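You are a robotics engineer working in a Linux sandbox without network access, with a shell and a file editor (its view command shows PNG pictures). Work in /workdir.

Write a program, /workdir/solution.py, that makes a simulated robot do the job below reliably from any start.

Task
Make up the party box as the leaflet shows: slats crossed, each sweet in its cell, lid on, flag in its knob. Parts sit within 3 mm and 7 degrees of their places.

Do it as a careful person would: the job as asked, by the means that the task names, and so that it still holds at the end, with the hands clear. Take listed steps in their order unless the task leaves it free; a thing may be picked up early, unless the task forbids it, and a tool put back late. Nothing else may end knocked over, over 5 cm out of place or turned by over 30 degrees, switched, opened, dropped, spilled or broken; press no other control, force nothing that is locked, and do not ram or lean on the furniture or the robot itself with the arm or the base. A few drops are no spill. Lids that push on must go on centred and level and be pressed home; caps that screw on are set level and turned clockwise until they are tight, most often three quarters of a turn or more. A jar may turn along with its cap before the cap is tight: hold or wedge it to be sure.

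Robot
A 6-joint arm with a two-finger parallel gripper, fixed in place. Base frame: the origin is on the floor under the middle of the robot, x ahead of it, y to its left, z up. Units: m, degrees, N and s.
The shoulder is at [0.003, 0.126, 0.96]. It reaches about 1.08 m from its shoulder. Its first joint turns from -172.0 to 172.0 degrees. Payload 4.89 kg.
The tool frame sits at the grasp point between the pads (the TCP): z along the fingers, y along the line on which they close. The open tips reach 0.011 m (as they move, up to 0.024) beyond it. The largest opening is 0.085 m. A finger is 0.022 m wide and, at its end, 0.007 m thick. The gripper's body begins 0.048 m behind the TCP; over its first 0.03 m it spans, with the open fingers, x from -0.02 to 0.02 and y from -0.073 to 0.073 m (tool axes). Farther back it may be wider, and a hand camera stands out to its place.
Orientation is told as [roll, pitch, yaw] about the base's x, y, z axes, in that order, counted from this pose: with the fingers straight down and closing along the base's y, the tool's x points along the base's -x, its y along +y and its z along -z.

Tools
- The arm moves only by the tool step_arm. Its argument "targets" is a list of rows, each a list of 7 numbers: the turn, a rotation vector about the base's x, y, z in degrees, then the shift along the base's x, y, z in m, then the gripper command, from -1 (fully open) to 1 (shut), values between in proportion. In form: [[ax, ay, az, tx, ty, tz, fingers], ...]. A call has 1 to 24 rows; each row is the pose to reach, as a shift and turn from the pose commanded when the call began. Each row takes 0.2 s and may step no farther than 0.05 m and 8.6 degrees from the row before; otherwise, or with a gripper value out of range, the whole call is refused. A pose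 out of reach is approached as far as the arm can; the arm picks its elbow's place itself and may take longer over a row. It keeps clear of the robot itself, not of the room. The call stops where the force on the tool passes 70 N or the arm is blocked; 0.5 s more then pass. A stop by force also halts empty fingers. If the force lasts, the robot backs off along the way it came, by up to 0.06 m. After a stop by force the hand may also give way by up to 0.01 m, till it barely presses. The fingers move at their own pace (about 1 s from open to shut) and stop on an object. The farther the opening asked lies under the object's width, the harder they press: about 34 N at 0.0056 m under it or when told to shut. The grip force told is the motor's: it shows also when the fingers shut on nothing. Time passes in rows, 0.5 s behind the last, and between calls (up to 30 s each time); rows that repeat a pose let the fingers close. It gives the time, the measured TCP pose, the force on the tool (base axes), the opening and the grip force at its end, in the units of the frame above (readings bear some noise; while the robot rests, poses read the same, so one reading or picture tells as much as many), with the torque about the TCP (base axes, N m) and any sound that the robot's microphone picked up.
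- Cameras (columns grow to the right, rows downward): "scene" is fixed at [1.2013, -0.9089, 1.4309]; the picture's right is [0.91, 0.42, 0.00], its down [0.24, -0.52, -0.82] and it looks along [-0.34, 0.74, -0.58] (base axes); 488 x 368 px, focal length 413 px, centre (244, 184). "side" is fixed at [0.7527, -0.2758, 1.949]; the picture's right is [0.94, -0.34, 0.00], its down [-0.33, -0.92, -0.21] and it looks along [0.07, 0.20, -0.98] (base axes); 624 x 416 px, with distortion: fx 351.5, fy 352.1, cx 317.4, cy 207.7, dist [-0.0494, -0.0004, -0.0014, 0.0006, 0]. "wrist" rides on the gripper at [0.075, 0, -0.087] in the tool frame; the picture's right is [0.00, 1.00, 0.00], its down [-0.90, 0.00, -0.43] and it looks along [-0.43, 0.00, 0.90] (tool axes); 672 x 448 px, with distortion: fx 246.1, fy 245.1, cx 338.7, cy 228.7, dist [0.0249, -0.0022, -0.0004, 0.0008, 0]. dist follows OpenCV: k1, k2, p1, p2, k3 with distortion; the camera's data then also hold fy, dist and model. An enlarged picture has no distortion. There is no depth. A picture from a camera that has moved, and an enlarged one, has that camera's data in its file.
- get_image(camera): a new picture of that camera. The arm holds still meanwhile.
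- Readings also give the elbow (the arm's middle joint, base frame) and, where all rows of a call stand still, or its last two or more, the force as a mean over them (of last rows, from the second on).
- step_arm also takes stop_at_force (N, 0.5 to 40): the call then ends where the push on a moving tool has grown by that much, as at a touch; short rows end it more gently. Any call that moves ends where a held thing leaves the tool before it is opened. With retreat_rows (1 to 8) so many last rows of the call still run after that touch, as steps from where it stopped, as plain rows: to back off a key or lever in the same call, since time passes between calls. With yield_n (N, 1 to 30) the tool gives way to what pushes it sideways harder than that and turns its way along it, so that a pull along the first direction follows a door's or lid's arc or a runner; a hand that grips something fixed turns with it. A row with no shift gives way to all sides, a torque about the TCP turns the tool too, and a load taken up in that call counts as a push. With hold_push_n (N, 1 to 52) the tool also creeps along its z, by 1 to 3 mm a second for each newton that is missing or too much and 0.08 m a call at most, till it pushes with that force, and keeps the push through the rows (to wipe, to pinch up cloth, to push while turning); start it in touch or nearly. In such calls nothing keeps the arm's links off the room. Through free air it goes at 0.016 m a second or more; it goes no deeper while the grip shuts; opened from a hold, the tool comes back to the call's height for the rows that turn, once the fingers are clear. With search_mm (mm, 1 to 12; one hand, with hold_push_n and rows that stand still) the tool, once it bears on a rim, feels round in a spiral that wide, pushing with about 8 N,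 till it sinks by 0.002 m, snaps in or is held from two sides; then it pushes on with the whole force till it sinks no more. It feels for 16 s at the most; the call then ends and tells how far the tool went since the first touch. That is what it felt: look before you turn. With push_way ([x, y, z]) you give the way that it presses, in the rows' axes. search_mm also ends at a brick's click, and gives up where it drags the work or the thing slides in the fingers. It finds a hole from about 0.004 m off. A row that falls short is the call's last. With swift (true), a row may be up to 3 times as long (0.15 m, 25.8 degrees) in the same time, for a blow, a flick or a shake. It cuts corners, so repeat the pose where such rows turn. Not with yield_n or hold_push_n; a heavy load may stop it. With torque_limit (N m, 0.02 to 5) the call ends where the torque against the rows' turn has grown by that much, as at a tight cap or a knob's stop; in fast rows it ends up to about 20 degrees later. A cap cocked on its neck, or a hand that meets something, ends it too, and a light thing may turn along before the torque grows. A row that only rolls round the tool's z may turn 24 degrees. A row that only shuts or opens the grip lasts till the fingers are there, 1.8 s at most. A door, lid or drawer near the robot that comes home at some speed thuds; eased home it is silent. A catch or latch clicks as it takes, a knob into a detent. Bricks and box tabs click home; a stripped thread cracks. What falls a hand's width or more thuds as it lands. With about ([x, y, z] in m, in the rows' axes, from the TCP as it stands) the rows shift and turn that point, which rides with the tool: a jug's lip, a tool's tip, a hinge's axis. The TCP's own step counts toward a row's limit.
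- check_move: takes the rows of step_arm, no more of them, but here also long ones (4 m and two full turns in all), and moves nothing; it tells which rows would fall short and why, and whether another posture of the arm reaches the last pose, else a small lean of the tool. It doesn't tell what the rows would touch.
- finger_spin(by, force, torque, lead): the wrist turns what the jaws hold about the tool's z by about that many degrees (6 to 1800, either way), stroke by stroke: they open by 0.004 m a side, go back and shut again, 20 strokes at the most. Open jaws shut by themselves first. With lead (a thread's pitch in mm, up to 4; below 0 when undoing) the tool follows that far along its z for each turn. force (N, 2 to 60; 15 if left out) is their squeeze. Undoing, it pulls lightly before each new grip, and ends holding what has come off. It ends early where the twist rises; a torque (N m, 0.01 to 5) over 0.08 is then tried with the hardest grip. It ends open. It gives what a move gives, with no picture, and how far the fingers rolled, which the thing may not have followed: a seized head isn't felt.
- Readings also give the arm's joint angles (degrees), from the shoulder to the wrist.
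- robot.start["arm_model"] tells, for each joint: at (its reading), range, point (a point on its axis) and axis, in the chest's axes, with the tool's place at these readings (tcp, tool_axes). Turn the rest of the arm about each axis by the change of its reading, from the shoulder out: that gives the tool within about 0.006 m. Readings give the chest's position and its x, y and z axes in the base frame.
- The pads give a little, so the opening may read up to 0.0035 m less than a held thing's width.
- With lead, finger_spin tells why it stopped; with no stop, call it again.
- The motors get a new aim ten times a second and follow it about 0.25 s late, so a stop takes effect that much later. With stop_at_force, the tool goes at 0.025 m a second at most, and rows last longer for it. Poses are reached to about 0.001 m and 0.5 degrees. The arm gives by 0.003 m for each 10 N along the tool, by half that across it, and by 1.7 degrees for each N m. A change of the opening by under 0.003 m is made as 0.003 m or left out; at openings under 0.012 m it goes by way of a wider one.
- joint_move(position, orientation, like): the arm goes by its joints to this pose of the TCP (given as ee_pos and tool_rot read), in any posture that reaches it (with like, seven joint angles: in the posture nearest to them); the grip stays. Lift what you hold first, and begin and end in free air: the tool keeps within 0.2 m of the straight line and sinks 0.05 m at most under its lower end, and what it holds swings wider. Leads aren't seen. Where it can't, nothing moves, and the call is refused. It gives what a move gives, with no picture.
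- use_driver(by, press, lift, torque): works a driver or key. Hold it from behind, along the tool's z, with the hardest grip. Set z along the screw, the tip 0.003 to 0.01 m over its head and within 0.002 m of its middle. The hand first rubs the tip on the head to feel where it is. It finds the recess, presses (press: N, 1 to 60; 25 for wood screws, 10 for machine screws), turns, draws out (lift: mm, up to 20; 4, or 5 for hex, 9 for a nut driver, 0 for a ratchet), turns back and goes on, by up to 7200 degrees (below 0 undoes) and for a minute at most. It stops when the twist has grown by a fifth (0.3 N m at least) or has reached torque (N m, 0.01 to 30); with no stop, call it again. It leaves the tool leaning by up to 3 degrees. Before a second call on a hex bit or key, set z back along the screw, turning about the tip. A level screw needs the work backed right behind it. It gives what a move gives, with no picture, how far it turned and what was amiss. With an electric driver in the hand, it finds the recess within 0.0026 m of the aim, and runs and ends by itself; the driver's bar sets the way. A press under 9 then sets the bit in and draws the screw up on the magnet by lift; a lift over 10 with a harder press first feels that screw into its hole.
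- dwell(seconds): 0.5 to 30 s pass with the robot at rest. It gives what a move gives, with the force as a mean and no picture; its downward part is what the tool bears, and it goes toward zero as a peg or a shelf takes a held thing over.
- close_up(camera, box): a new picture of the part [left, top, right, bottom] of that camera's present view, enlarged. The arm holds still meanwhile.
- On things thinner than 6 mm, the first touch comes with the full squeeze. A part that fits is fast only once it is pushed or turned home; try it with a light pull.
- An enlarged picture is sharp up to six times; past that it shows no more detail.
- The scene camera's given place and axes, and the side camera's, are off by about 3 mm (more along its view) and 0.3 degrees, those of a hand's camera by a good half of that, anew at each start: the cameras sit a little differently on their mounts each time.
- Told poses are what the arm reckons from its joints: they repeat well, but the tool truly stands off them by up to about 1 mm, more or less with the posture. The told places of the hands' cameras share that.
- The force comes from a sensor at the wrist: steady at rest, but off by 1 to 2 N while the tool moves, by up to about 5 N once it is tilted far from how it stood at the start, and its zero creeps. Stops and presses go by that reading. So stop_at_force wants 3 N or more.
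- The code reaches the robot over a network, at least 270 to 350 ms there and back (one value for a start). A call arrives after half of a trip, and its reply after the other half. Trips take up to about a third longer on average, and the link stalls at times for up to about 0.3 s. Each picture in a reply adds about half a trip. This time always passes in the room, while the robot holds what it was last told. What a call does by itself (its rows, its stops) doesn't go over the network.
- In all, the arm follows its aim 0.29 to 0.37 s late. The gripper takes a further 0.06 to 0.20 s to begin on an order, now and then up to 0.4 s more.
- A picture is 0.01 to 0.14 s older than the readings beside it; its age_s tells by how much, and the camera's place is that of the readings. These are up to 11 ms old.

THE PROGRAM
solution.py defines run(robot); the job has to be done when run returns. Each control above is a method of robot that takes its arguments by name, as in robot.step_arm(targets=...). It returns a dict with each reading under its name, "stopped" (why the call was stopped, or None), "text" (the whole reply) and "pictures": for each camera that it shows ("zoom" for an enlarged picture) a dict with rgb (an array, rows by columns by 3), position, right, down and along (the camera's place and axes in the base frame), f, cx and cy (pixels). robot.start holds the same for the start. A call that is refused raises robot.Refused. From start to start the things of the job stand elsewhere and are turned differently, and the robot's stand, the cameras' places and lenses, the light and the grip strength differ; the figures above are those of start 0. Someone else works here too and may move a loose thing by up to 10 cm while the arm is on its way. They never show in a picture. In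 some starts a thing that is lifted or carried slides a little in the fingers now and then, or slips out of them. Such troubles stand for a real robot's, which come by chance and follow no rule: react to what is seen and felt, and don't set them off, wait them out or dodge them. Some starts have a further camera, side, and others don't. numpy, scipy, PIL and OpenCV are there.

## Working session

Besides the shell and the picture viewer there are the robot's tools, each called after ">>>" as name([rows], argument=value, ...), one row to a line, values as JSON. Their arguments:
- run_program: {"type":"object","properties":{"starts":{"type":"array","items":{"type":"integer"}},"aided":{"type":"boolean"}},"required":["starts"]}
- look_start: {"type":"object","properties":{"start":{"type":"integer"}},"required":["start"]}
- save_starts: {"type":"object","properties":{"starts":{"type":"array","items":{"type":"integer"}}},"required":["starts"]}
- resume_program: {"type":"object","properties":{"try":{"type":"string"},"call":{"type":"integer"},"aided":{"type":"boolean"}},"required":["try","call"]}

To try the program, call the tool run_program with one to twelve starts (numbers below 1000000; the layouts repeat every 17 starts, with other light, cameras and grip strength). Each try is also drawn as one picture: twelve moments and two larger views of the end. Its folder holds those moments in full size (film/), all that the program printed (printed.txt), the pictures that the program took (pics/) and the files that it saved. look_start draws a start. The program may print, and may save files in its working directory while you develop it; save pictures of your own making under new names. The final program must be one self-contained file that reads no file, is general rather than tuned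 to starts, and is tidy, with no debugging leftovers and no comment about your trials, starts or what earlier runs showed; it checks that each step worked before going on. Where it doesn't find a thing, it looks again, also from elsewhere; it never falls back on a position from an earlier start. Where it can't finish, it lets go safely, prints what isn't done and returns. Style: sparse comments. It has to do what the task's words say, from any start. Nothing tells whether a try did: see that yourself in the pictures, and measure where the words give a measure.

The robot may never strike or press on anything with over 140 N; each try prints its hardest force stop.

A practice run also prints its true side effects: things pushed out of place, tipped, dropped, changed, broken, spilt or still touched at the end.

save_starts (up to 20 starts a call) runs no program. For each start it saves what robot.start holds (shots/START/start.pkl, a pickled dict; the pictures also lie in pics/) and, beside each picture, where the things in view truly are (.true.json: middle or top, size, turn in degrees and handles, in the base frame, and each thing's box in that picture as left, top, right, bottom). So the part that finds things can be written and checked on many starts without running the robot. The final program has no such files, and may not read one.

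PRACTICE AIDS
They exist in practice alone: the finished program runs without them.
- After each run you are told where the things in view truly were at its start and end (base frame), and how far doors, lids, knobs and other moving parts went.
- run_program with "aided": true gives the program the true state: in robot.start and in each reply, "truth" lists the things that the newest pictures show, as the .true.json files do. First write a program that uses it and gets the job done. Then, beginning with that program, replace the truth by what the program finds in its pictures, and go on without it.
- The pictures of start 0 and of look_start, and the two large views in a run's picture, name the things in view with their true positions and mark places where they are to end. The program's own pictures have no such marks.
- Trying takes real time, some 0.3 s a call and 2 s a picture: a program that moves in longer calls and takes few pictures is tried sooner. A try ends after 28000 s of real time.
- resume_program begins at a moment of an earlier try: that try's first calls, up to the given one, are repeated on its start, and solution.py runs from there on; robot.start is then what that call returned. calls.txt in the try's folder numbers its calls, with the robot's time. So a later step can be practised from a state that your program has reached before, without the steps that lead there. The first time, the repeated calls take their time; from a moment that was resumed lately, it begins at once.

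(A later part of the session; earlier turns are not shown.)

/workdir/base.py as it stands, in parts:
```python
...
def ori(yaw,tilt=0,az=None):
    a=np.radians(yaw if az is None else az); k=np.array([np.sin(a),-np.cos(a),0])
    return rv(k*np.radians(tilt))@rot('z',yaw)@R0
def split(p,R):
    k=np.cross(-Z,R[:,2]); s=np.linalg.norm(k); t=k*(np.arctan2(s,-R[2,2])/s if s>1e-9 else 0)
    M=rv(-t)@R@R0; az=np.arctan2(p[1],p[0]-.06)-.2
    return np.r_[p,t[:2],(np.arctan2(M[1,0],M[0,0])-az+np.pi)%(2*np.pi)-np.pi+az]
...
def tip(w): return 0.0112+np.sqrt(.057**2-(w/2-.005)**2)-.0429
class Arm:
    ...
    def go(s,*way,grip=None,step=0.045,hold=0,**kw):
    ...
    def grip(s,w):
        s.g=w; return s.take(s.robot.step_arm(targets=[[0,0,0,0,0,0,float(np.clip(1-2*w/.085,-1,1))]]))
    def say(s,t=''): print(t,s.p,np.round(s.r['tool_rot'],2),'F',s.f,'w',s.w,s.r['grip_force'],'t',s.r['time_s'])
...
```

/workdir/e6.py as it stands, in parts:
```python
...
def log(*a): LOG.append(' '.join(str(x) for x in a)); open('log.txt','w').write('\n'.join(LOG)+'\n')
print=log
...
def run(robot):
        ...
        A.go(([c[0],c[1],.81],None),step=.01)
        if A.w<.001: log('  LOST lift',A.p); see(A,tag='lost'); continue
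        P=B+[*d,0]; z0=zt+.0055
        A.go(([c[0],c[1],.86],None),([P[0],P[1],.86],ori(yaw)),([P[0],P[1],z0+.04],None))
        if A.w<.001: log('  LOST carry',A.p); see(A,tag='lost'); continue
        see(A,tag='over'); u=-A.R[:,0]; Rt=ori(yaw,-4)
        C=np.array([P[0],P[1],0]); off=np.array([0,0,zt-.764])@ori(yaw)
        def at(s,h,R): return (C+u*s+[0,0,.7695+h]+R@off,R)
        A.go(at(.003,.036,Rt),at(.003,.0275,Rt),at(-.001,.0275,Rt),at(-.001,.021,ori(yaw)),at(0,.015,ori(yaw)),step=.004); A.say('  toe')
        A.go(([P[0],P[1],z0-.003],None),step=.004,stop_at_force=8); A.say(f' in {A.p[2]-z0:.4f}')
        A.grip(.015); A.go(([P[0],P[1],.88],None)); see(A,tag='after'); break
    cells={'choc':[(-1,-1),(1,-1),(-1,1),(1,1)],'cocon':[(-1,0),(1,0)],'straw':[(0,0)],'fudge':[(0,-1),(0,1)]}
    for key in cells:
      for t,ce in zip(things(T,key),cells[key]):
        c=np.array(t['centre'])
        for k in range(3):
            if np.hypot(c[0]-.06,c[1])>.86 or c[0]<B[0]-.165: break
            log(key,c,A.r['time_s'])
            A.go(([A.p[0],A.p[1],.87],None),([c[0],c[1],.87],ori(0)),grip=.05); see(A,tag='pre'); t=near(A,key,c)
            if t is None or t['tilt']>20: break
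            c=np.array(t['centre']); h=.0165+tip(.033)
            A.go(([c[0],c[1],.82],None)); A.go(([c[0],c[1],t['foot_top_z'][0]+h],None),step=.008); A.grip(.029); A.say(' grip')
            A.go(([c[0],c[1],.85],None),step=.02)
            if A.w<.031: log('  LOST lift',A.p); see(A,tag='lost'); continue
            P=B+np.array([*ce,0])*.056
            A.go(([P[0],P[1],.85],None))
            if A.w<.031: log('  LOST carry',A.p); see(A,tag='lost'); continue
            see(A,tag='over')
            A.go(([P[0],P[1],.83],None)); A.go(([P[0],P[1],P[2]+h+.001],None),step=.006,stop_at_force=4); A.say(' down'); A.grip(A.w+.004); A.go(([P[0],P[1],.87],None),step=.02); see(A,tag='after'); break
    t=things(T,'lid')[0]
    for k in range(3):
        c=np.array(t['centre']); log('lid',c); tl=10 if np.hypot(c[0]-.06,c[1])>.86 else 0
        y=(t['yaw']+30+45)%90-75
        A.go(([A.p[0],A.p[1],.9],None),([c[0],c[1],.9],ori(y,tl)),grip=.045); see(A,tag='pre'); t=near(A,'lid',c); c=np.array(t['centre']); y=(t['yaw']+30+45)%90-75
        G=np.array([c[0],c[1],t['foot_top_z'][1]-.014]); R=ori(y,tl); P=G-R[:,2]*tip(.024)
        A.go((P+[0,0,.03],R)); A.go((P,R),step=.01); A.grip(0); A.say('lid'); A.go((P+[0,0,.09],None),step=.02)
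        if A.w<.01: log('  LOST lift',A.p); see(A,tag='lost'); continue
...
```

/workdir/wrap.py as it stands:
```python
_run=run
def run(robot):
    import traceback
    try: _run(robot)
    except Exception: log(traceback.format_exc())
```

```bash
cd /workdir; cat $(ls -d runs/*_start3 | tail -1)/log.txt | cut -c1-130 | grep -v 'STOPPED stopped in row .*force on the tool changed'
```

```text
slat [0.76, 0.165, 0.764] 2.7
   NEW over divider slat [0.797, -0.13, 0.809] -90.0 0 tool [-0.0008  0.0003  0.0253]
  toe [ 0.7971 -0.1299  0.8097] [ 0.2 -0.2 90.4] F [-0.5 -0.5  0.6] w 0.0029 30.7 t 21.1
 in -0.0003 [ 0.7969 -0.1291  0.7944] [ 0.1  0.3 90.4] F [-0.5  0.9  6.8] w 0.0029 31.1 t 23.1
   NEW after divider slat [0.797, -0.129, 0.77] -90.0 0 tool [-0.0014 -0.0012  0.1075]
slat [0.76, 0.205, 0.764] 26.4
   NEW over divider slat [0.853, -0.13, 0.809] -90.0 0 tool [-0.0001  0.      0.0261]
  toe [ 0.853  -0.1298  0.8112] [ 0.2  0.7 90. ] F [0.6 1.8 4.3] w 0.0029 30.7 t 45.8
 in 0.0131 [ 0.8529 -0.1299  0.8078] [ 0.2  0.6 89.9] F [0.3 0.7 1.3] w 0.0029 31.2 t 47.4
   NEW after divider slat [0.853, -0.131, 0.783] -90.0 9 tool [ 0.0014 -0.0007  0.0962]
slat [0.76, 0.245, 0.764] 50.2
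   NEW over divider slat [0.824, -0.159, 0.81] -180.0 180 tool [ 0.0009 -0.0001  0.0252]
  toe [ 0.8255 -0.1576  0.8186] [-0.2 -1.   0. ] F [-4.1  2.4 17.1] w 0.0032 30.8 t 68.9
 in 0.0204 [ 0.8254 -0.1576  0.8151] [-0.4 -0.8  0. ] F [-0.5  0.8  2.3] w 0.0032 30.7 t 70.4
   NEW after divider slat [0.826, -0.157, 0.792] -180.0 164 tool [-0.0001  0.0003  0.0871]
slat [0.76, 0.285, 0.764] 73.4
   NEW over divider slat [0.826, -0.103, 0.81] 180.0 179 tool [-0.0012 -0.0007  0.025 ]
  toe [ 0.8253 -0.1017  0.8095] [0.  0.2 0. ] F [-0.6  1.4  0.4] w 0.0029 30.7 t 91.6
 in 0.0079 [ 0.8253 -0.1019  0.8026] [-0.1  0.1  0. ] F [-0.1  1.   1.4] w 0.0029 30.8 t 93.4
   NEW after divider slat [0.826, -0.102, 0.776] 180.0 176 tool [-0.0011 -0.0001  0.1042]
choc [ 0.76  -0.262  0.769] 96.3
   NEW pre sweets board [0.785, -0.13, 0.754] 90.0 0 tool [-0.0241  0.1315  0.1153]
 grip [ 0.7602 -0.2619  0.7931] [0.  0.1 0. ] F [-0.2  0.6  0.4] w 0.0331 11.2 t 106.0
   NEW over chocolate sweet [0.769, -0.186, 0.826] -98.0 0 tool [0.0003 0.0002 0.0241]
 down [ 0.7696 -0.1868  0.8065] [0.  0.1 0. ] F [ 0.   0.2 -0.2] w 0.0331 11.5 t 114.8
   NEW after divider slat [0.855, -0.128, 0.783] -91.0 9 tool [-0.0871  0.0578  0.0861]
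   NEW after divider slat [0.826, -0.154, 0.792] -179.0 163 tool [-0.058   0.0318  0.0772]
   NEW after divider slat [0.826, -0.098, 0.776] 179.0 175 tool [-0.0581  0.0878  0.0932]
   NEW after chocolate sweet [0.77, -0.185, 0.775] -101.0 0 tool [-0.0021  0.0008  0.0943]
choc [0.749 0.349 0.757] 118.7
 grip [0.7496 0.3491 0.7803] [0.  0.1 0. ] F [-0.1  0.4  0.3] w 0.0336 14.2 t 131.4
   NEW over divider slat [0.799, -0.134, 0.77] -92.0 0 tool [0.0826 0.0511 0.0803]
   NEW over divider slat [0.856, -0.136, 0.783] -92.0 9 tool [0.0256 0.0491 0.0672]
   NEW over divider slat [0.834, -0.162, 0.799] 155.0 97 tool [0.0476 0.0231 0.0513]
   NEW over divider slat [0.828, -0.106, 0.776] 178.0 175 tool [0.0536 0.0791 0.0743]
   NEW over chocolate sweet [0.769, -0.19, 0.775] -103.0 0 tool [ 0.1126 -0.0049  0.0754]
   NEW over chocolate sweet [0.881, -0.185, 0.827] 172.0 0 tool [0.0007 0.0001 0.0232]
   NEW over sweets box [0.827, -0.135, 0.768] 88.0 0 tool [0.0546 0.0501 0.0823]
 down [ 0.8808 -0.1873  0.8138] [0.  0.1 0. ] F [-0.4  0.4  0.5] w 0.0336 13.1 t 142.4
   NEW after divider slat [0.876, -0.136, 0.784] 104.0 84 tool [0.0053 0.0504 0.0864]
   NEW after chocolate sweet [0.87, -0.204, 0.78] 163.0 33 tool [ 0.0113 -0.0176  0.0904]
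choc [0.68  0.025 0.769] 145.4
 grip [0.6799 0.0249 0.7932] [0.  0.1 0. ] F [-0.2  0.5  0.2] w 0.0331 13.2 t 154.5
   NEW over chocolate sweet [0.769, -0.074, 0.824] 90.0 0 tool [ 0.0001 -0.0002  0.0262]
 down [ 0.7689 -0.0746  0.8019] [0.  0.1 0. ] F [0.2 0.5 0.7] w 0.0316 8.3 t 163.7
   NEW after chocolate sweet [0.769, -0.075, 0.775] 90.0 0 tool [ 0.     -0.0012  0.0953]
   NEW after little flag [0.71, -0.294, 0.794] 90.0 6 tool [ 0.0591 -0.2202  0.0764]
choc [0.891 0.018 0.769] 167.0
 grip [0.8908 0.0177 0.7928] [0.  0.1 0. ] F [0.1 0.3 0.5] w 0.0336 12.8 t 175.2
   NEW over chocolate sweet [0.881, -0.074, 0.826] -48.0 0 tool [-0.0007  0.      0.0239]
 down [ 0.8818 -0.0734  0.8267] [0.  0.1 0. ] F [0.1 0.3 0. ] w 0.0336 12.7 t 181.7
   NEW after divider slat [0.881, -0.137, 0.791] 113.0 109 tool [-0.0005 -0.0628  0.0785]
   NEW after divider slat [0.828, -0.106, 0.781] 178.0 173 tool [ 0.0524 -0.0318  0.0886]
   NEW after chocolate sweet [0.878, -0.17, 0.776] -122.0 71 tool [ 0.0024 -0.0958  0.0935]
   NEW after chocolate sweet [0.894, -0.074, 0.776] -60.0 70 tool [-0.0136  0.0002  0.0935]
cocon [0.75  0.025 0.769] 185.4
 grip [0.7501 0.0252 0.7933] [ 0.  -0.1 -0.1] F [0.  0.8 0.3] w 0.0331 13.7 t 194.5
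   NEW over coconut sweet [0.881, -0.131, 0.826] 90.0 0 tool [-0.0002  0.0001  0.0242]
 down [ 0.8813 -0.129   0.833 ] [-0.1 -0.3  0. ] F [0.  0.6 0.1] w 0.0336 14.5 t 201.3
   NEW after chocolate sweet [0.873, -0.172, 0.776] -124.0 71 tool [ 0.0079 -0.0417  0.0938]
   NEW after coconut sweet [0.901, -0.122, 0.799] 97.0 44 tool [-0.0202  0.0082  0.0709]
straw [0.75  0.095 0.769] 204.3
 grip [0.7494 0.0952 0.7927] [0.1 0.  0. ] F [0.3 0.4 0.3] w 0.0319 6.5 t 215.0
   NEW over strawberry sweet [0.826, -0.13, 0.826] 90.0 0 tool [-0.0006  0.0002  0.0238]
 down [ 0.8248 -0.13    0.811 ] [0.2 0.  0. ] F [ 0.1  0.5 -0.3] w 0.0319 7.4 t 222.6
   NEW after divider slat [0.875, -0.136, 0.793] 102.0 126 tool [-0.0502 -0.0061  0.0776]
   NEW after coconut sweet [0.899, -0.126, 0.797] 102.0 36 tool [-0.0742  0.0039  0.0736]
   NEW after strawberry sweet [0.825, -0.129, 0.775] 90.0 0 tool [-0.0002  0.0008  0.0956]
fudge [0.82  0.025 0.768] 226.1
 grip [0.8202 0.0256 0.7931] [0.1 0.  0. ] F [0.3 0.9 0.7] w 0.034 16.8 t 235.1
   NEW over peanut fudge [0.825, -0.185, 0.825] 90.0 0 tool [-0.0001  0.0006  0.0252]
 down [ 0.8255 -0.1866  0.7993] [0.1 0.  0. ] F [0.1 0.5 0.2] w 0.034 17.1 t 242.7
   NEW after peanut fudge [0.825, -0.187, 0.774] 90.0 0 tool [ 0.0002 -0.001   0.0957]
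lid [ 0.834 -0.464  0.785]
lid [ 0.8301 -0.462   0.8301] [  0.  -10.1 -25.7] F [-1.   1.   1.7] w 0.024 36.1 t 254.5
   NEW over window lid [0.825, -0.13, 0.83] 90.0 0 tool [0.0037 0.0002 0.0452]
 on [ 0.0003 -0.0003  0.0259] [ 0.821  -0.1303  0.8609] [ -0.2 -10.4   0. ] F [-0.4  1.   0.6] w 0.024 35.9 t 262.5
   NEW after divider slat [0.873, -0.136, 0.794] 104.0 142 tool [-0.0277 -0.0067  0.1482]
   NEW after divider slat [0.828, -0.106, 0.777] 178.0 178 tool [0.0196 0.0232 0.1572]
   NEW after chocolate sweet [0.871, -0.174, 0.776] -123.0 71 tool [-0.0227 -0.0447  0.1656]
   NEW after coconut sweet [0.897, -0.127, 0.792] 103.0 52 tool [-0.051   0.0024  0.1544]
   NEW after window lid [0.826, -0.136, 0.796] 88.0 3 tool [ 0.0183 -0.0067  0.1381]
flag [ 0.71  -0.293  0.794]
   NEW over little flag [0.825, -0.13, 0.882] 90.0 7 tool [0.0003 0.0002 0.0492]
 in -0.0055 [ 0.8246 -0.1296  0.9207] [-0.3 -0.2 90. ] F [-0.2  0.5  0.7] w 0.0043 32.7 t 281.9
   NEW after little flag [0.823, -0.165, 0.81] 35.0 88 tool [0.0357 0.003  0.191 ]
```

```bash
cd /workdir; python3 - <<'E'
s=open('e6.py').read()
s=s.replace("at(.003,.036,Rt),at(.003,.0275,Rt),at(-.001,.0275,Rt),at(-.001,.021,ori(yaw))","at(-.003,.036,Rt),at(-.003,.0285,Rt),at(.0015,.0285,Rt),at(.0015,.0285,Rt),at(.001,.022,ori(yaw))")
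open('e6.py','w').write(s)
E
cat base.py e6.py wrap.py > solution.py
```

```text
(no output)
```

>>> run_program(starts=[3], aided=true)

```text
start 3: the program ran to its end; ended at 279 s after 165 calls; force stops 0; side effects: none; picture: runs/012_start3/film.png
truly, at the start (base frame, m): divider slat middle [0.76, 0.165, 0.764], turned 180.0 degrees; divider slat middle [0.76, 0.205, 0.764], turned 180.0 degrees; divider slat middle [0.76, 0.245, 0.764], turned 180.0 degrees; divider slat middle [0.76, 0.285, 0.764], turned 180.0 degrees; chocolate sweet middle [0.76, -0.262, 0.769], turned -98.0 degrees; chocolate sweet middle [0.749, 0.349, 0.757], turned 173.0 degrees; chocolate sweet middle [0.68, 0.025, 0.769], turned 90.0 degrees; chocolate sweet middle [0.891, 0.018, 0.769], turned -48.0 degrees; coconut sweet middle [0.97, 0.053, 0.757], turned 156.0 degrees; coconut sweet middle [0.75, 0.025, 0.769], turned 90.0 degrees; peanut fudge middle [0.82, 0.025, 0.768], turned 90.0 degrees; peanut fudge middle [0.647, 0.107, 0.768], turned 126.0 degrees; strawberry sweet middle [0.75, 0.095, 0.769], turned 90.0 degrees; window lid middle [0.834, -0.464, 0.785], turned 64.0 degrees; little flag middle [0.71, -0.293, 0.794], turned 90.0 degrees; sweets leaflet middle [0.51, -0.13, 0.873], turned 90.0 degrees
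truly, at the end (base frame, m): divider slat middle [0.797, -0.129, 0.77], turned -90.0 degrees; divider slat middle [0.853, -0.129, 0.77], turned -90.0 degrees; divider slat middle [0.824, -0.158, 0.77], turned 180.0 degrees; divider slat middle [0.825, -0.1, 0.77], turned 180.0 degrees; chocolate sweet middle [0.769, -0.288, 0.769], turned 80.0 degrees; chocolate sweet middle [0.88, -0.186, 0.775], turned 170.0 degrees; chocolate sweet middle [0.768, -0.074, 0.775], turned 90.0 degrees; chocolate sweet middle [0.902, 0.021, 0.769], turned -49.0 degrees; coconut sweet middle [0.97, 0.053, 0.757], turned 156.0 degrees; coconut sweet middle [0.79, -0.013, 0.77], turned 33.0 degrees; peanut fudge middle [0.825, -0.186, 0.774], turned 90.0 degrees; peanut fudge middle [0.647, 0.107, 0.768], turned 126.0 degrees; strawberry sweet middle [0.824, -0.131, 0.775], turned 90.0 degrees; window lid middle [0.825, -0.13, 0.791], turned 90.0 degrees; little flag middle [0.802, -0.139, 0.805], turned 146.0 degrees; sweets box middle [0.825, -0.129, 0.768], turned 90.0 degrees
```

```bash
cd /workdir; cat $(ls -d runs/*_start3 | tail -1)/log.txt | cut -c1-110 | grep -v 'STOPPED stopped in row .*force on the tool changed' | grep -v 'NEW over\|^ grip'
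```

```text
slat [0.76, 0.165, 0.764] 2.7
  toe [ 0.7967 -0.1296  0.8093] [-0.1  0.  90. ] F [0.1 0.9 0.5] w 0.0029 30.8 t 21.3
 in 0.0005 [ 0.7974 -0.1298  0.7952] [-0.1  0.  89.9] F [0.1 0.4 1. ] w 0.0029 30.9 t 23.6
   NEW after divider slat [0.797, -0.129, 0.77] -90.0 0 tool [-0.0003 -0.      0.1099]
slat [0.76, 0.205, 0.764] 26.6
  toe [ 0.8533 -0.1297  0.8106] [ 0.2 -0.1 89.9] F [0.4 1.9 0.8] w 0.0029 30.9 t 45.6
 in 0.0004 [ 0.8534 -0.1302  0.7951] [ 0.2  0.  89.9] F [-0.1  0.7  1.1] w 0.0029 30.7 t 48.2
   NEW after divider slat [0.853, -0.131, 0.77] -90.0 0 tool [ 0.0017 -0.0007  0.1096]
slat [0.76, 0.245, 0.764] 51.1
  toe [ 0.8251 -0.1575  0.8103] [-0.2 -0.1  0.1] F [-0.1 -0.5  0.5] w 0.0029 30.7 t 70.0
 in 0.0006 [ 0.8247 -0.1582  0.7953] [-0.1 -0.1  0.3] F [0.2 0.7 0.7] w 0.0029 30.2 t 72.3
   NEW after divider slat [0.825, -0.158, 0.77] -180.0 180 tool [0.0002 0.0007 0.1098]
slat [0.76, 0.285, 0.764] 75.8
  toe [ 0.8249 -0.1019  0.8094] [ 0.  -0.1  0. ] F [0.1 0.8 0.7] w 0.0029 30.9 t 95.9
 in 0.0041 [ 0.8247 -0.1016  0.7988] [0. 0. 0.] F [-0.1  0.7  0.6] w 0.0029 31.0 t 98.0
   NEW after divider slat [0.826, -0.102, 0.77] 180.0 180 tool [-0.0008 -0.0002  0.1097]
choc [ 0.76  -0.262  0.769] 100.8
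   NEW pre sweets board [0.785, -0.13, 0.754] 90.0 0 tool [-0.0249  0.1312  0.1159]
STOPPED stopped in row 2: the held thing left the tool; the commanded pose is now the measured one
  LOST carry [ 0.7696 -0.1857  0.8506]
   NEW lost chocolate sweet [0.769, -0.288, 0.769] 80.0 108 tool [ 0.0003 -0.1022  0.0818]
choc [ 0.76  -0.262  0.769] 113.6
choc [0.749 0.349 0.757] 116.0
 down [ 0.8808 -0.1863  0.8017] [-0.1 -0.2  0. ] F [0.1 0.3 0.5] w 0.0336 12.9 t 135.8
   NEW after chocolate sweet [0.881, -0.186, 0.775] 170.0 0 tool [ 0.0002 -0.0002  0.095 ]
choc [0.68  0.025 0.769] 139.2
 down [ 0.7688 -0.0741  0.7996] [-0.1 -0.1  0. ] F [0.3 0.3 1.8] w 0.0331 12.3 t 155.7
   NEW after chocolate sweet [0.769, -0.074, 0.775] 90.0 0 tool [-0.0004  0.0002  0.0947]
choc [0.891 0.018 0.769] 159.7
  LOST lift [0.8908 0.018  0.8506]
   NEW lost chocolate sweet [0.918, 0.088, 0.769] -47.0 0 tool [-0.0276  0.0697  0.0817]
choc [0.891 0.018 0.769] 169.8
STOPPED stopped in row 4: the held thing left the tool; the commanded pose is now the measured one
  LOST carry [ 0.8815 -0.0728  0.8502]
   NEW lost chocolate sweet [0.902, 0.021, 0.769] -49.0 0 tool [-0.0205  0.0936  0.0814]
cocon [0.75  0.025 0.769] 180.4
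STOPPED stopped in row 5: the held thing left the tool; the commanded pose is now the measured one
  LOST carry [ 0.8648 -0.1117  0.8495]
   NEW lost coconut sweet [0.801, -0.015, 0.77] 76.0 70 tool [0.0631 0.0965 0.0803]
cocon [0.75  0.025 0.769] 192.4
straw [0.75  0.095 0.769] 195.0
 down [ 0.8248 -0.1304  0.8   ] [0.  0.1 0.1] F [-0.2  0.5  2.4] w 0.0319 8.2 t 212.2
   NEW after strawberry sweet [0.825, -0.13, 0.775] 90.0 0 tool [-0.0001  0.0005  0.0945]
   NEW after little flag [0.71, -0.294, 0.794] 90.0 6 tool [ 0.1152 -0.1633  0.0755]
fudge [0.82  0.025 0.768] 215.4
 down [ 0.8254 -0.186   0.8017] [ 0.   0.1 -0.3] F [-0.1  0.8  0.8] w 0.0343 16.2 t 234.5
   NEW after peanut fudge [0.825, -0.186, 0.774] 90.0 0 tool [-0.     -0.0002  0.0958]
lid [ 0.834 -0.464  0.785]
lid [ 0.8302 -0.4623  0.8303] [  0.1 -10.1 -26.2] F [-0.3  0.4  0.6] w 0.024 35.7 t 246.9
 on [ 0.0018 -0.0026  0.011 ] [ 0.8225 -0.1326  0.846 ] [  0.8 -10.5   0. ] F [ 1.  -0.1  0.8] w 0.0244 35.9 t
   NEW after coconut sweet [0.79, -0.013, 0.77] 33.0 70 tool [0.0597 0.1143 0.158 ]
   NEW after window lid [0.825, -0.13, 0.791] 90.0 0 tool [ 0.0215 -0.0025  0.1421]
flag [ 0.71  -0.293  0.794]
 in 0.0007 [ 0.8254 -0.13    0.9169] [-0.4 -0.1 90. ] F [0.2 0.8 0.7] w 0.0043 32.6 t 274.5
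   NEW after little flag [0.802, -0.139, 0.805] 146.0 90 tool [0.0094 0.0243 0.1917]
```

```bash
cd /workdir; grep 'NEW over\|^ grip' runs/012_start3/log.txt | cut -c1-110; grep -n 'left' runs/012_start3/calls.txt | cut -c1-200; sed -n 60,70p runs/012_start3/calls.txt | cut -c1-200
```

```text
   NEW over divider slat [0.797, -0.13, 0.81] -90.0 0 tool [-0.0007  0.0001  0.025 ]
   NEW over divider slat [0.853, -0.131, 0.81] -90.0 0 tool [ 0.0002 -0.0002  0.0248]
   NEW over divider slat [0.825, -0.158, 0.81] 180.0 180 tool [-0.0002  0.0003  0.0242]
   NEW over divider slat [0.826, -0.102, 0.806] 180.0 180 tool [-0.0006 -0.0001  0.0288]
 grip [ 0.7603 -0.2618  0.7934] [0.  0.2 0. ] F [0.2 0.5 0.7] w 0.0329 11.0 t 110.5
 grip [0.7486 0.3484 0.7804] [ 0.1 -0.2  0. ] F [0.  0.5 0.7] w 0.0336 13.4 t 126.1
   NEW over chocolate sweet [0.882, -0.186, 0.826] 172.0 0 tool [-0.0006  0.      0.0237]
 grip [0.6801 0.025  0.7934] [ 0.  -0.1  0. ] F [0.2 0.7 0.3] w 0.0331 12.1 t 148.2
   NEW over chocolate sweet [0.769, -0.074, 0.825] 90.0 0 tool [-0.0004  0.0002  0.0252]
 grip [0.8908 0.0179 0.7927] [0.2 0.3 0. ] F [-0.2  0.7  0.5] w 0.0293 0.1 t 168.2
 grip [0.9178 0.0878 0.7927] [-0.1  0.   0. ] F [0.1 0.3 0.7] w 0.0336 13.0 t 177.1
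 grip [0.7502 0.0253 0.7929] [0.  0.  0.1] F [-0.1  0.8  0.4] w 0.0336 13.8 t 188.9
 grip [0.7498 0.0953 0.7922] [0.1 0.1 0.1] F [0.3 0.7 0.4] w 0.0319 8.5 t 202.5
   NEW over strawberry sweet [0.825, -0.129, 0.826] 90.0 0 tool [0.0001 0.0001 0.0236]
 grip [0.8201 0.025  0.7921] [ 0.   0.1 -0.3] F [0.  0.6 0.4] w 0.0343 17.1 t 226.5
   NEW over coconut sweet [0.789, -0.016, 0.77] 29.0 70 tool [0.0363 0.1696 0.0795]
   NEW over peanut fudge [0.825, -0.186, 0.826] 90.0 0 tool [-0.0004 -0.0002  0.0234]
   NEW over window lid [0.824, -0.13, 0.83] 91.0 0 tool [ 0.0041 -0.0001  0.045 ]
   NEW over little flag [0.825, -0.131, 0.871] 90.0 7 tool [0.0013 0.0006 0.0498]
60 112.2 s step_arm
61 113.6 s step_arm
62 114.2 s get_image
63 116.0 s step_arm
64 116.4 s get_image
65 120.6 s step_arm
66 120.9 s get_image
67 122.5 s step_arm
68 124.5 s step_arm
69 126.1 s step_arm
70 128.0 s step_arm
```

```bash
cd /workdir; python3 - <<'E'
s=open('e6.py').read()
s=s.replace("h=.0165+tip(.033)","h=.005+tip(.036)")
s=s.replace("A.go(([P[0],P[1],.85],None))\n","yaw=45 if cells[key].index(ce)%2 else 0; A.go(([P[0],P[1],.83],ori(yaw)))\n")
s=s.replace("A.go(([c[0],c[1],.85],None),step=.02)","A.go(([c[0],c[1],.83],None),step=.02)")
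s=s.replace("A.go(([P[0],P[1],.83],None)); A.go(([P[0],P[1],P[2]+h+.001],None),step=.006,stop_at_force=4); A.say(' down'); A.grip(A.w+.004)",
 "A.go(([P[0],P[1],.815],None)); A.go(([P[0],P[1],P[2]+h+.001],None),step=.006,stop_at_force=3); A.say(f' down {yaw} {ce} tip {A.p[2]-tip(A.w):.4f}'); A.grip(A.w+.003); A.say(' open')")
s=s.replace("if A.w<.031: log('  LOST lift'","if A.w<.0305: log('  LOST lift'").replace("if A.w<.031: log('  LOST carry'","if A.w<.0305: log('  LOST carry'")
open('e6.py','w').write(s)
E
cat base.py e6.py wrap.py > solution.py; python3 -c "import solution"
```

```text
(no output)
```

>>> run_program(starts=[0,1,5,10,20,37], aided=true)

```text
start 0: the program ran to its end; ended at 284 s after 170 calls; force stops 0; side effects: none; picture: runs/013_start0/film.png
truly, at the start (base frame, m): divider slat middle [0.76, 0.165, 0.764], turned 180.0 degrees; divider slat middle [0.76, 0.205, 0.764], turned 180.0 degrees; divider slat middle [0.76, 0.245, 0.764], turned 180.0 degrees; divider slat middle [0.76, 0.285, 0.764], turned 180.0 degrees; chocolate sweet middle [0.996, -0.081, 0.756], turned -71.0 degrees; chocolate sweet middle [0.668, -0.059, 0.769], turned 89.0 degrees; chocolate sweet middle [0.833, 0.082, 0.769], turned -92.0 degrees; chocolate sweet middle [0.889, -0.318, 0.769], turned -67.0 degrees; coconut sweet middle [0.905, 0.088, 0.769], turned -165.0 degrees; coconut sweet middle [0.682, 0.006, 0.769], turned -168.0 degrees; peanut fudge middle [0.754, 0.017, 0.768], turned 59.0 degrees; peanut fudge middle [0.641, 0.125, 0.768], turned -5.0 degrees; strawberry sweet middle [0.767, 0.08, 0.769], turned -91.0 degrees; window lid middle [0.764, -0.491, 0.785], turned 87.0 degrees; little flag middle [0.71,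 -0.293, 0.794], turned 90.0 degrees; yellow t-shirt middle [0.512, 0.246, 0.772], its own corners (two of the hem, then the upper outer ends) [[0.591, 0.25, 0.741], [0.519, 0.242, 0.741], [0.463, 0.344, 0.741], [0.567, 0.169, 0.741]], the middle of its top edge [0.428, 0.269, 0.745], 20% lying open
truly, at the end (base frame, m): divider slat middle [0.796, -0.169, 0.77], turned -80.0 degrees; divider slat middle [0.851, -0.159, 0.77], turned -80.0 degrees; divider slat middle [0.828, -0.192, 0.77], turned -170.0 degrees; divider slat middle [0.818, -0.136, 0.77], turned -170.0 degrees; chocolate sweet middle [0.996, -0.081, 0.756], turned -71.0 degrees; chocolate sweet middle [0.879, -0.203, 0.775], turned 136.0 degrees; chocolate sweet middle [0.75, -0.112, 0.776], turned -45.0 degrees; chocolate sweet middle [0.889, -0.318, 0.769], turned -67.0 degrees; coconut sweet middle [0.773, -0.13, 0.795], turned -170.0 degrees; coconut sweet middle [0.879, -0.157, 0.775], turned 157.0 degrees; peanut fudge middle [0.819, -0.161, 0.776], turned 1.0 degrees; peanut fudge middle [0.641, 0.125, 0.768], turned -5.0 degrees; strawberry sweet middle [0.82, -0.107, 0.774], turned 132.0 degrees; window lid middle [0.83, -0.124, 0.813], turned 94.0 degrees; little flag middle [0.954, -0.157, 0.753], turned 24.0 degrees; sweets box middle [0.823, -0.164, 0.768], turned 100.0 degrees

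start 1: the program ran to its end; ended at 281 s after 166 calls; force stops 1, the hardest at 85 N; side effects: none; picture: runs/013_start1/film.png
truly, at the start (base frame, m): divider slat middle [0.76, 0.115, 0.764], turned -180.0 degrees; divider slat middle [0.76, 0.155, 0.764], turned -180.0 degrees; divider slat middle [0.76, 0.195, 0.764], turned -180.0 degrees; divider slat middle [0.76, 0.235, 0.764], turned -180.0 degrees; chocolate sweet middle [0.981, 0.054, 0.757], turned -83.0 degrees; chocolate sweet middle [0.747, 0.308, 0.757], turned 112.0 degrees; chocolate sweet middle [0.682, -0.086, 0.769], turned 13.0 degrees; chocolate sweet middle [0.815, -0.327, 0.769], turned -124.0 degrees; coconut sweet middle [0.975, -0.101, 0.757], turned 178.0 degrees; coconut sweet middle [0.766, 0.028, 0.769], turned 95.0 degrees; peanut fudge middle [0.83, -0.032, 0.768], turned 71.0 degrees; peanut fudge middle [0.68, 0.045, 0.768], turned 90.0 degrees; strawberry sweet middle [0.661, -0.02, 0.769], turned -3.0 degrees; window lid middle [0.797, -0.508, 0.785], turned 29.0 degrees; little flag middle [0.71, -0.342, 0.794], turned 90.0 degrees; yellow t-shirt middle [0.512, 0.196, 0.772], its own corners (two of the hem, then the upper outer ends) [[0.591, 0.2, 0.741], [0.519, 0.192, 0.741], [0.463, 0.294, 0.741], [0.567, 0.119, 0.741]], the middle of its top edge [0.428, 0.219, 0.745], 20% lying open
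truly, at the end (base frame, m): divider slat middle [0.86, -0.226, 0.77], turned -141.0 degrees; divider slat middle [0.895, -0.27, 0.77], turned -141.0 degrees; divider slat middle [0.856, -0.265, 0.77], turned 129.0 degrees; divider slat middle [0.9, -0.231, 0.77], turned 129.0 degrees; chocolate sweet middle [0.981, 0.054, 0.757], turned -83.0 degrees; chocolate sweet middle [0.868, -0.328, 0.775], turned 93.0 degrees; chocolate sweet middle [0.692, -0.108, 0.77], turned 14.0 degrees; chocolate sweet middle [1.043, -0.182, 0.757], turned -2.0 degrees; coconut sweet middle [0.975, -0.101, 0.757], turned 178.0 degrees; coconut sweet middle [0.882, -0.177, 0.775], turned 142.0 degrees; peanut fudge middle [0.859, -0.051, 0.77], turned 121.0 degrees; peanut fudge middle [0.827, -0.125, 0.768], turned 137.0 degrees; strawberry sweet middle [0.775, -0.128, 0.769], turned 55.0 degrees; window lid middle [0.828, -0.183, 0.809], turned 87.0 degrees; little flag middle [0.82, -0.173, 0.866], turned 87.0 degrees; sweets box middle [0.878, -0.248, 0.768], turned 39.0 degrees

start 5: the program ran to its end; ended at 282 s after 169 calls; force stops 0; side effects: none; picture: runs/013_start5/film.png
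truly, at the start (base frame, m): divider slat middle [0.71, 0.065, 0.764], turned 180.0 degrees; divider slat middle [0.71, 0.105, 0.764], turned 180.0 degrees; divider slat middle [0.71, 0.145, 0.764], turned 180.0 degrees; divider slat middle [0.71, 0.185, 0.764], turned 180.0 degrees; chocolate sweet middle [0.918, -0.014, 0.757], turned -20.0 degrees; chocolate sweet middle [0.761, -0.055, 0.769], turned -63.0 degrees; chocolate sweet middle [0.678, -0.055, 0.769], turned 1.0 degrees; chocolate sweet middle [0.944, -0.27, 0.756], turned -58.0 degrees; coconut sweet middle [0.936, -0.152, 0.756], turned -147.0 degrees; coconut sweet middle [0.625, -0.154, 0.769], turned 163.0 degrees; peanut fudge middle [0.72, 0.006, 0.768], turned 2.0 degrees; peanut fudge middle [0.642, 0.026, 0.768], turned -92.0 degrees; strawberry sweet middle [0.705, 0.259, 0.757], turned -140.0 degrees; window lid middle [0.738, -0.585, 0.785], turned 2.0 degrees; little flag middle [0.66, -0.393, 0.794], turned 90.0 degrees; yellow t-shirt middle [0.462, 0.146, 0.772], its own corners (two of the hem, then the upper outer ends) [[0.541, 0.15, 0.741], [0.469, 0.142, 0.741], [0.413, 0.244, 0.741], [0.517, 0.069, 0.741]], the middle of its top edge [0.378, 0.169, 0.745], 20% lying open
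truly, at the end (base frame, m): divider slat middle [0.745, -0.228, 0.77], turned -91.0 degrees; divider slat middle [0.801, -0.229, 0.77], turned -91.0 degrees; divider slat middle [0.773, -0.257, 0.77], turned 179.0 degrees; divider slat middle [0.773, -0.2, 0.77], turned 179.0 degrees; chocolate sweet middle [0.716, -0.284, 0.775], turned -19.0 degrees; chocolate sweet middle [0.83, -0.287, 0.775], turned -15.0 degrees; chocolate sweet middle [0.718, -0.178, 0.775], turned -6.0 degrees; chocolate sweet middle [0.944, -0.27, 0.756], turned -58.0 degrees; coconut sweet middle [0.936, -0.152, 0.756], turned -147.0 degrees; coconut sweet middle [0.83, -0.231, 0.775], turned -150.0 degrees; peanut fudge middle [0.772, -0.283, 0.774], turned 10.0 degrees; peanut fudge middle [0.774, -0.174, 0.774], turned -49.0 degrees; strawberry sweet middle [0.774, -0.229, 0.775], turned -143.0 degrees; window lid middle [0.774, -0.229, 0.791], turned -1.0 degrees; little flag middle [0.775, -0.226, 0.849], turned 89.0 degrees; sweets box middle [0.773, -0.229, 0.768], turned 89.0 degrees

start 10: the program ran to its end; ended at 266 s after 153 calls; force stops 0; side effects: none; picture: runs/013_start10/film.png
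truly, at the start (base frame, m): divider slat middle [0.71, 0.115, 0.764], turned -180.0 degrees; divider slat middle [0.71, 0.155, 0.764], turned -180.0 degrees; divider slat middle [0.71, 0.195, 0.764], turned -180.0 degrees; divider slat middle [0.71, 0.235, 0.764], turned -180.0 degrees; chocolate sweet middle [0.918, -0.167, 0.757], turned -135.0 degrees; chocolate sweet middle [0.588, -0.09, 0.769], turned 1.0 degrees; chocolate sweet middle [0.63, -0.025, 0.769], turned 90.0 degrees; chocolate sweet middle [0.84, -0.43, 0.769], turned -66.0 degrees; coconut sweet middle [0.918, -0.009, 0.757], turned 50.0 degrees; coconut sweet middle [0.616, 0.029, 0.769], turned 6.0 degrees; peanut fudge middle [0.723, -0.037, 0.768], turned 121.0 degrees; peanut fudge middle [0.698, 0.074, 0.768], turned -67.0 degrees; strawberry sweet middle [0.742, 0.288, 0.757], turned 59.0 degrees; window lid middle [0.654, -0.542, 0.785], turned 39.0 degrees; little flag middle [0.66, -0.342, 0.794], turned 90.0 degrees; sweets leaflet middle [0.459, -0.18, 0.873], turned 90.0 degrees
truly, at the end (base frame, m): divider slat middle [0.747, -0.191, 0.77], turned -85.0 degrees; divider slat middle [0.803, -0.185, 0.77], turned -85.0 degrees; divider slat middle [0.778, -0.216, 0.77], turned -175.0 degrees; divider slat middle [0.72, 0.166, 0.76], turned 180.0 degrees; chocolate sweet middle [0.918, -0.167, 0.757], turned -135.0 degrees; chocolate sweet middle [0.588, -0.09, 0.769], turned 1.0 degrees; chocolate sweet middle [0.713, -0.141, 0.775], turned 95.0 degrees; chocolate sweet middle [0.84, -0.43, 0.769], turned -66.0 degrees; coconut sweet middle [0.719, -0.193, 0.775], turned 59.0 degrees; coconut sweet middle [0.83, -0.182, 0.775], turned 56.0 degrees; peanut fudge middle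 [0.776, -0.239, 0.774], turned 124.0 degrees; peanut fudge middle [0.777, -0.125, 0.774], turned -15.0 degrees; strawberry sweet middle [0.774, -0.18, 0.775], turned 56.0 degrees; window lid middle [0.775, -0.179, 0.817], turned 90.0 degrees; little flag middle [0.768, -0.219, 0.831], turned 117.0 degrees; sweets box middle [0.775, -0.189, 0.768], turned 95.0 degrees

start 20: the program ran to its end; ended at 277 s after 166 calls; force stops 0; side effects: none; picture: runs/013_start20/film.png
truly, at the start (base frame, m): divider slat middle [0.76, 0.165, 0.764], turned 180.0 degrees; divider slat middle [0.76, 0.205, 0.764], turned 180.0 degrees; divider slat middle [0.76, 0.245, 0.764], turned 180.0 degrees; divider slat middle [0.76, 0.285, 0.764], turned 180.0 degrees; chocolate sweet middle [0.76, -0.262, 0.769], turned -98.0 degrees; chocolate sweet middle [0.749, 0.349, 0.757], turned 173.0 degrees; chocolate sweet middle [0.68, 0.025, 0.769], turned 90.0 degrees; chocolate sweet middle [0.891, 0.018, 0.769], turned -48.0 degrees; coconut sweet middle [0.97, 0.053, 0.757], turned 156.0 degrees; coconut sweet middle [0.75, 0.025, 0.769], turned 90.0 degrees; peanut fudge middle [0.82, 0.025, 0.768], turned 90.0 degrees; peanut fudge middle [0.647, 0.107, 0.768], turned 126.0 degrees; strawberry sweet middle [0.75, 0.095, 0.769], turned 90.0 degrees; window lid middle [0.834, -0.464, 0.785], turned 64.0 degrees; little flag middle [0.71, -0.293, 0.794], turned 90.0 degrees; sweets leaflet middle [0.51, -0.13, 0.873], turned 90.0 degrees
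truly, at the end (base frame, m): divider slat middle [0.787, -0.13, 0.773], turned -87.0 degrees; divider slat middle [0.818, -0.191, 0.781], turned -99.0 degrees; divider slat middle [0.851, -0.135, 0.77], turned -87.0 degrees; divider slat middle [0.823, -0.157, 0.781], turned 173.0 degrees; chocolate sweet middle [0.767, -0.199, 0.778], turned -91.0 degrees; chocolate sweet middle [0.882, -0.195, 0.775], turned -147.0 degrees; chocolate sweet middle [0.753, -0.076, 0.776], turned 92.0 degrees; chocolate sweet middle [0.879, -0.072, 0.775], turned -2.0 degrees; coconut sweet middle [0.97, 0.053, 0.757], turned 156.0 degrees; coconut sweet middle [0.886, -0.124, 0.776], turned 157.0 degrees; peanut fudge middle [0.841, -0.2, 0.796], turned 81.0 degrees; peanut fudge middle [0.647, 0.107, 0.768], turned 126.0 degrees; strawberry sweet middle [0.849, -0.251, 0.769], turned 68.0 degrees; window lid middle [0.823, -0.13, 0.806], turned 93.0 degrees; little flag middle [0.823, -0.118, 0.863], turned 98.0 degrees; sweets box middle [0.822, -0.135, 0.768], turned 93.0 degrees

start 37: the program ran to its end; ended at 286 s after 169 calls; force stops 0; side effects: none; picture: runs/013_start37/film.png
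truly, at the start (base frame, m): divider slat middle [0.76, 0.165, 0.764], turned 180.0 degrees; divider slat middle [0.76, 0.205, 0.764], turned 180.0 degrees; divider slat middle [0.76, 0.245, 0.764], turned 180.0 degrees; divider slat middle [0.76, 0.285, 0.764], turned 180.0 degrees; chocolate sweet middle [0.76, -0.262, 0.769], turned -98.0 degrees; chocolate sweet middle [0.749, 0.349, 0.757], turned 173.0 degrees; chocolate sweet middle [0.68, 0.025, 0.769], turned 90.0 degrees; chocolate sweet middle [0.891, 0.018, 0.769], turned -48.0 degrees; coconut sweet middle [0.97, 0.053, 0.757], turned 156.0 degrees; coconut sweet middle [0.75, 0.025, 0.769], turned 90.0 degrees; peanut fudge middle [0.82, 0.025, 0.768], turned 90.0 degrees; peanut fudge middle [0.647, 0.107, 0.768], turned 126.0 degrees; strawberry sweet middle [0.75, 0.095, 0.769], turned 90.0 degrees; window lid middle [0.834, -0.464, 0.785], turned 64.0 degrees; little flag middle [0.71, -0.293, 0.794], turned 90.0 degrees; yellow t-shirt middle [0.512, 0.246, 0.772], its own corners (two of the hem, then the upper outer ends) [[0.591, 0.25, 0.741], [0.519, 0.242, 0.741], [0.463, 0.344, 0.741], [0.567, 0.169, 0.741]], the middle of its top edge [0.428, 0.269, 0.745], 20% lying open
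truly, at the end (base frame, m): divider slat middle [0.797, -0.128, 0.77], turned -90.0 degrees; divider slat middle [0.854, -0.129, 0.77], turned -90.0 degrees; divider slat middle [0.825, -0.157, 0.77], turned 180.0 degrees; divider slat middle [0.825, -0.1, 0.77], turned 180.0 degrees; chocolate sweet middle [0.767, -0.187, 0.775], turned -105.0 degrees; chocolate sweet middle [0.88, -0.184, 0.775], turned -145.0 degrees; chocolate sweet middle [0.772, -0.076, 0.775], turned 89.0 degrees; chocolate sweet middle [0.885, -0.079, 0.775], turned -6.0 degrees; coconut sweet middle [0.97, 0.053, 0.757], turned 156.0 degrees; coconut sweet middle [0.88, -0.129, 0.775], turned 135.0 degrees; peanut fudge middle [0.826, -0.184, 0.774], turned 90.0 degrees; peanut fudge middle [0.647, 0.107, 0.768], turned 126.0 degrees; strawberry sweet middle [0.825, -0.133, 0.775], turned 91.0 degrees; window lid middle [0.826, -0.13, 0.791], turned 90.0 degrees; little flag middle [0.861, -0.141, 0.805], turned -9.0 degrees; sweets box middle [0.825, -0.129, 0.768], turned 90.0 degrees
```

```bash
cd /workdir; for s in 0 1 5 10 20 37; do echo "== $s"; awk '/^(slat|choc|cocon|straw|fudge|lid|flag) \[[^]]*\] ?[0-9.]*$/ {cur=$1" "$NF} /LOST|NEW lost|sweets box|70 N|passed|blocked|NEW pre .*(slat|sweet |fudge|lid|flag)/ {print cur" |"substr($0,1,95)}' runs/013_start$s/log.txt | sed 's/tool.*//' ; done; grep -h 'NEW over' runs/013_start*/log.txt | python3 -c "
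import sys,re,numpy as np
for l in sys.stdin:
    m=re.match(r' *NEW over (.*?) \[.*\] (\S+) (\d+) tool \[(.*)\]',l); v=np.array(m[4].split(),float)
    if np.linalg.norm(v[:2])<.012 and v[2]<.06: print(m[1][:5],m[3],(v*1000).round().astype(int),end='; ')
"
```

```text
== 0
choc 100.6 |  LOST lift [ 0.6686 -0.0588  0.8296]
choc 100.6 |   NEW lost chocolate sweet [0.697, -0.123, 0.769] 80.0 0 
choc 100.6 |   NEW lost sweets board [0.785, -0.13, 0.754] 90.0 0 
choc 110.4 |   NEW over sweets box [0.833, -0.144, 0.768] 94.0 0 
cocon 170.8 |   NEW over sweets box [0.823, -0.163, 0.768] 100.0 0 
lid 0.785] |  LOST lift [ 0.7642 -0.4911  0.904 ]
== 1
choc 98.5 |   NEW after sweets box [0.825, -0.18, 0.844] 90.0 2 
choc 122.0 |   NEW pre divider slat [0.661, 0.013, 0.847] -135.0 2 
choc 122.0 |   NEW pre divider slat [0.702, -0.027, 0.849] -135.0 5 
choc 122.0 |   NEW pre divider slat [0.662, -0.028, 0.849] 135.0 175 
choc 122.0 |   NEW pre divider slat [0.702, 0.013, 0.847] 136.0 178 
choc 122.0 |   NEW pre chocolate sweet [0.682, -0.088, 0.856] 112.0 1 
choc 122.0 |   NEW pre sweets box [0.682, -0.007, 0.846] 45.0 2 
choc 122.0 |STOPPED stopped in row 6: the force on the 
choc 122.0 |   NEW over sweets box [0.761, -0.043, 0.802] 49.0 1 
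choc 122.0 |   NEW after sweets box [0.769, -0.043, 0.801] 45.0 1 
choc 139.2 |   NEW after sweets box [0.764, -0.039, 0.801] 46.0 1 
cocon 159.8 |  LOST carry [ 0.8677 -0.156   0.8253]
cocon 159.8 |   NEW lost divider slat [0.845, -0.184, 0.786] -119.0 9 
cocon 159.8 |   NEW lost divider slat [0.895, -0.212, 0.785] -119.0 8 
cocon 159.8 |   NEW lost divider slat [0.856, -0.223, 0.782] 151.0 172 
cocon 159.8 |   NEW lost divider slat [0.883, -0.173, 0.789] 151.0 172 
cocon 159.8 |   NEW lost chocolate sweet [0.891, -0.278, 0.781] 115.0 8 
cocon 159.8 |   NEW lost chocolate sweet [0.692, -0.108, 0.77] 14.0 70 
cocon 159.8 |   NEW lost chocolate sweet [0.98, -0.159, 0.757] -97.0 108 
cocon 159.8 |   NEW lost peanut fudge [0.858, -0.059, 0.772] 85.0 20 
cocon 159.8 |   NEW lost peanut fudge [0.677, 0.041, 0.768] 93.0 0 
cocon 159.8 |   NEW lost sweets box [0.87, -0.197, 0.784] 61.0 8 
cocon 178.1 |   NEW pre divider slat [0.844, -0.182, 0.782] -118.0 7 
cocon 178.1 |   NEW pre divider slat [0.895, -0.21, 0.782] -118.0 7 
cocon 178.1 |   NEW pre divider slat [0.856, -0.221, 0.778] 151.0 173 
cocon 178.1 |   NEW pre divider slat [0.883, -0.172, 0.786] 152.0 172 
cocon 178.1 |   NEW pre chocolate sweet [0.891, -0.276, 0.779] 115.0 7 
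cocon 178.1 |   NEW pre peanut fudge [0.859, -0.051, 0.77] 121.0 71 
cocon 178.1 |   NEW over sweets box [0.878, -0.248, 0.768] 39.0 0 
fudge 217.2 |   NEW pre strawberry sweet [0.775, -0.128, 0.769] 55.0 108 
== 5
straw 177.1 |   NEW pre divider slat [0.775, -0.258, 0.77] -180.0 180 
fudge 201.5 |   NEW pre divider slat [0.775, -0.258, 0.77] -180.0 180 
fudge 220.6 |   NEW pre divider slat [0.775, -0.258, 0.77] -180.0 180 
== 10
slat 77.2 |  LOST carry [0.739  0.0606 0.86  ]
slat 77.2 |   NEW lost divider slat [0.72, 0.165, 0.76] -180.0 126 
cocon 136.2 |   NEW after sweets box [0.775, -0.189, 0.768] 95.0 0 
== 20
slat 2.2 |  LOST carry [ 0.797  -0.1307  0.8348]
slat 2.2 |   NEW lost divider slat [0.796, -0.117, 0.784] -90.0 10 
choc 113.2 |   NEW after sweets box [0.822, -0.135, 0.768] 93.0 0 
== 37
choc 145.4 |   NEW after sweets box [0.823, -0.127, 0.768] 90.0 0 
divid 0 [-1  0 25]; divid 0 [ 0  0 26]; divid 180 [ 0  0 25]; divid 180 [ 0  0 26]; choco 0 [ 0  0 11]; choco 0 [ 0  0 12]; cocon 0 [ 0  0 13]; cocon 0 [-1  0 12]; straw 0 [ 0  0 12]; peanu 4 [ 2  0 12]; windo 0 [ 1  0 45]; littl 7 [ 0  0 47]; divid 0 [ 0  0 26]; divid 0 [ 0  0 25]; divid 180 [-1  0 25]; divid 180 [ 0  0 26]; choco 0 [ 0  0 12]; choco 2 [ 0  0 14]; choco 0 [ 1  0 12]; cocon 1 [ 0  0 11]; straw 1 [ 0  0 12]; peanu 0 [ 1  0 13]; windo 0 [ 4  0 50]; littl 7 [ 2  0 49]; divid 0 [-1  0 25]; divid 0 [-2  0 26]; divid 180 [ 0  0 25]; choco 0 [ 0  0 12]; cocon 0 [ 0  1 12]; cocon 0 [-1  1 12]; straw 0 [ 1  1 17]; peanu 1 [ 0  1 13]; peanu 2 [ 0  1 12]; windo 0 [ 0  0 44]; littl 6 [ 0  0 49]; divid 6 [ 0  0 26]; divid 180 [ 1  0 26]; divid 180 [ 1 -1 25]; choco 1 [ 0 -1 11]; choco 2 [ 1 -1 11]; choco 0 [ 1 -1 13]; choco 0 [ 1  0 12]; cocon 0 [ 1 -1 12]; straw 0 [ 0  0 13]; divid 90 [ 6 -5 48]; peanu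 0 [ 0 -1 12]; windo 0 [ 4 -1 45]; littl 7 [ 1  0 49]; divid 0 [-2  0 25]; divid 0 [ 0  0 25]; divid 180 [ 0  0 25]; divid 180 [-1  1 26]; choco 0 [ 0  0 12]; choco 0 [-2  0 12]; choco 0 [ 0  0 13]; choco 0 [ 0  0 12]; cocon 0 [ 1  0 12]; straw 0 [ 0  0 12]; peanu 0 [ 0  0 13]; windo 1 [ 3  0 44]; littl 7 [ 2  0 49]; divid 0 [ 0  0 25]; divid 0 [ 0  0 26]; divid 180 [-1  0 26]; divid 180 [ 0  0 24]; choco 0 [ 0  0 12]; choco 0 [ 0  0 13]; choco 0 [ 1  0 12]; cocon 0 [ 0  1 12]; straw 0 [ 0  0 13]; peanu 1 [ 0  0 12]; peanu 0 [ 0  0 13]; windo 0 [ 4  0 43]; littl 7 [ 1  0 49]; 
```

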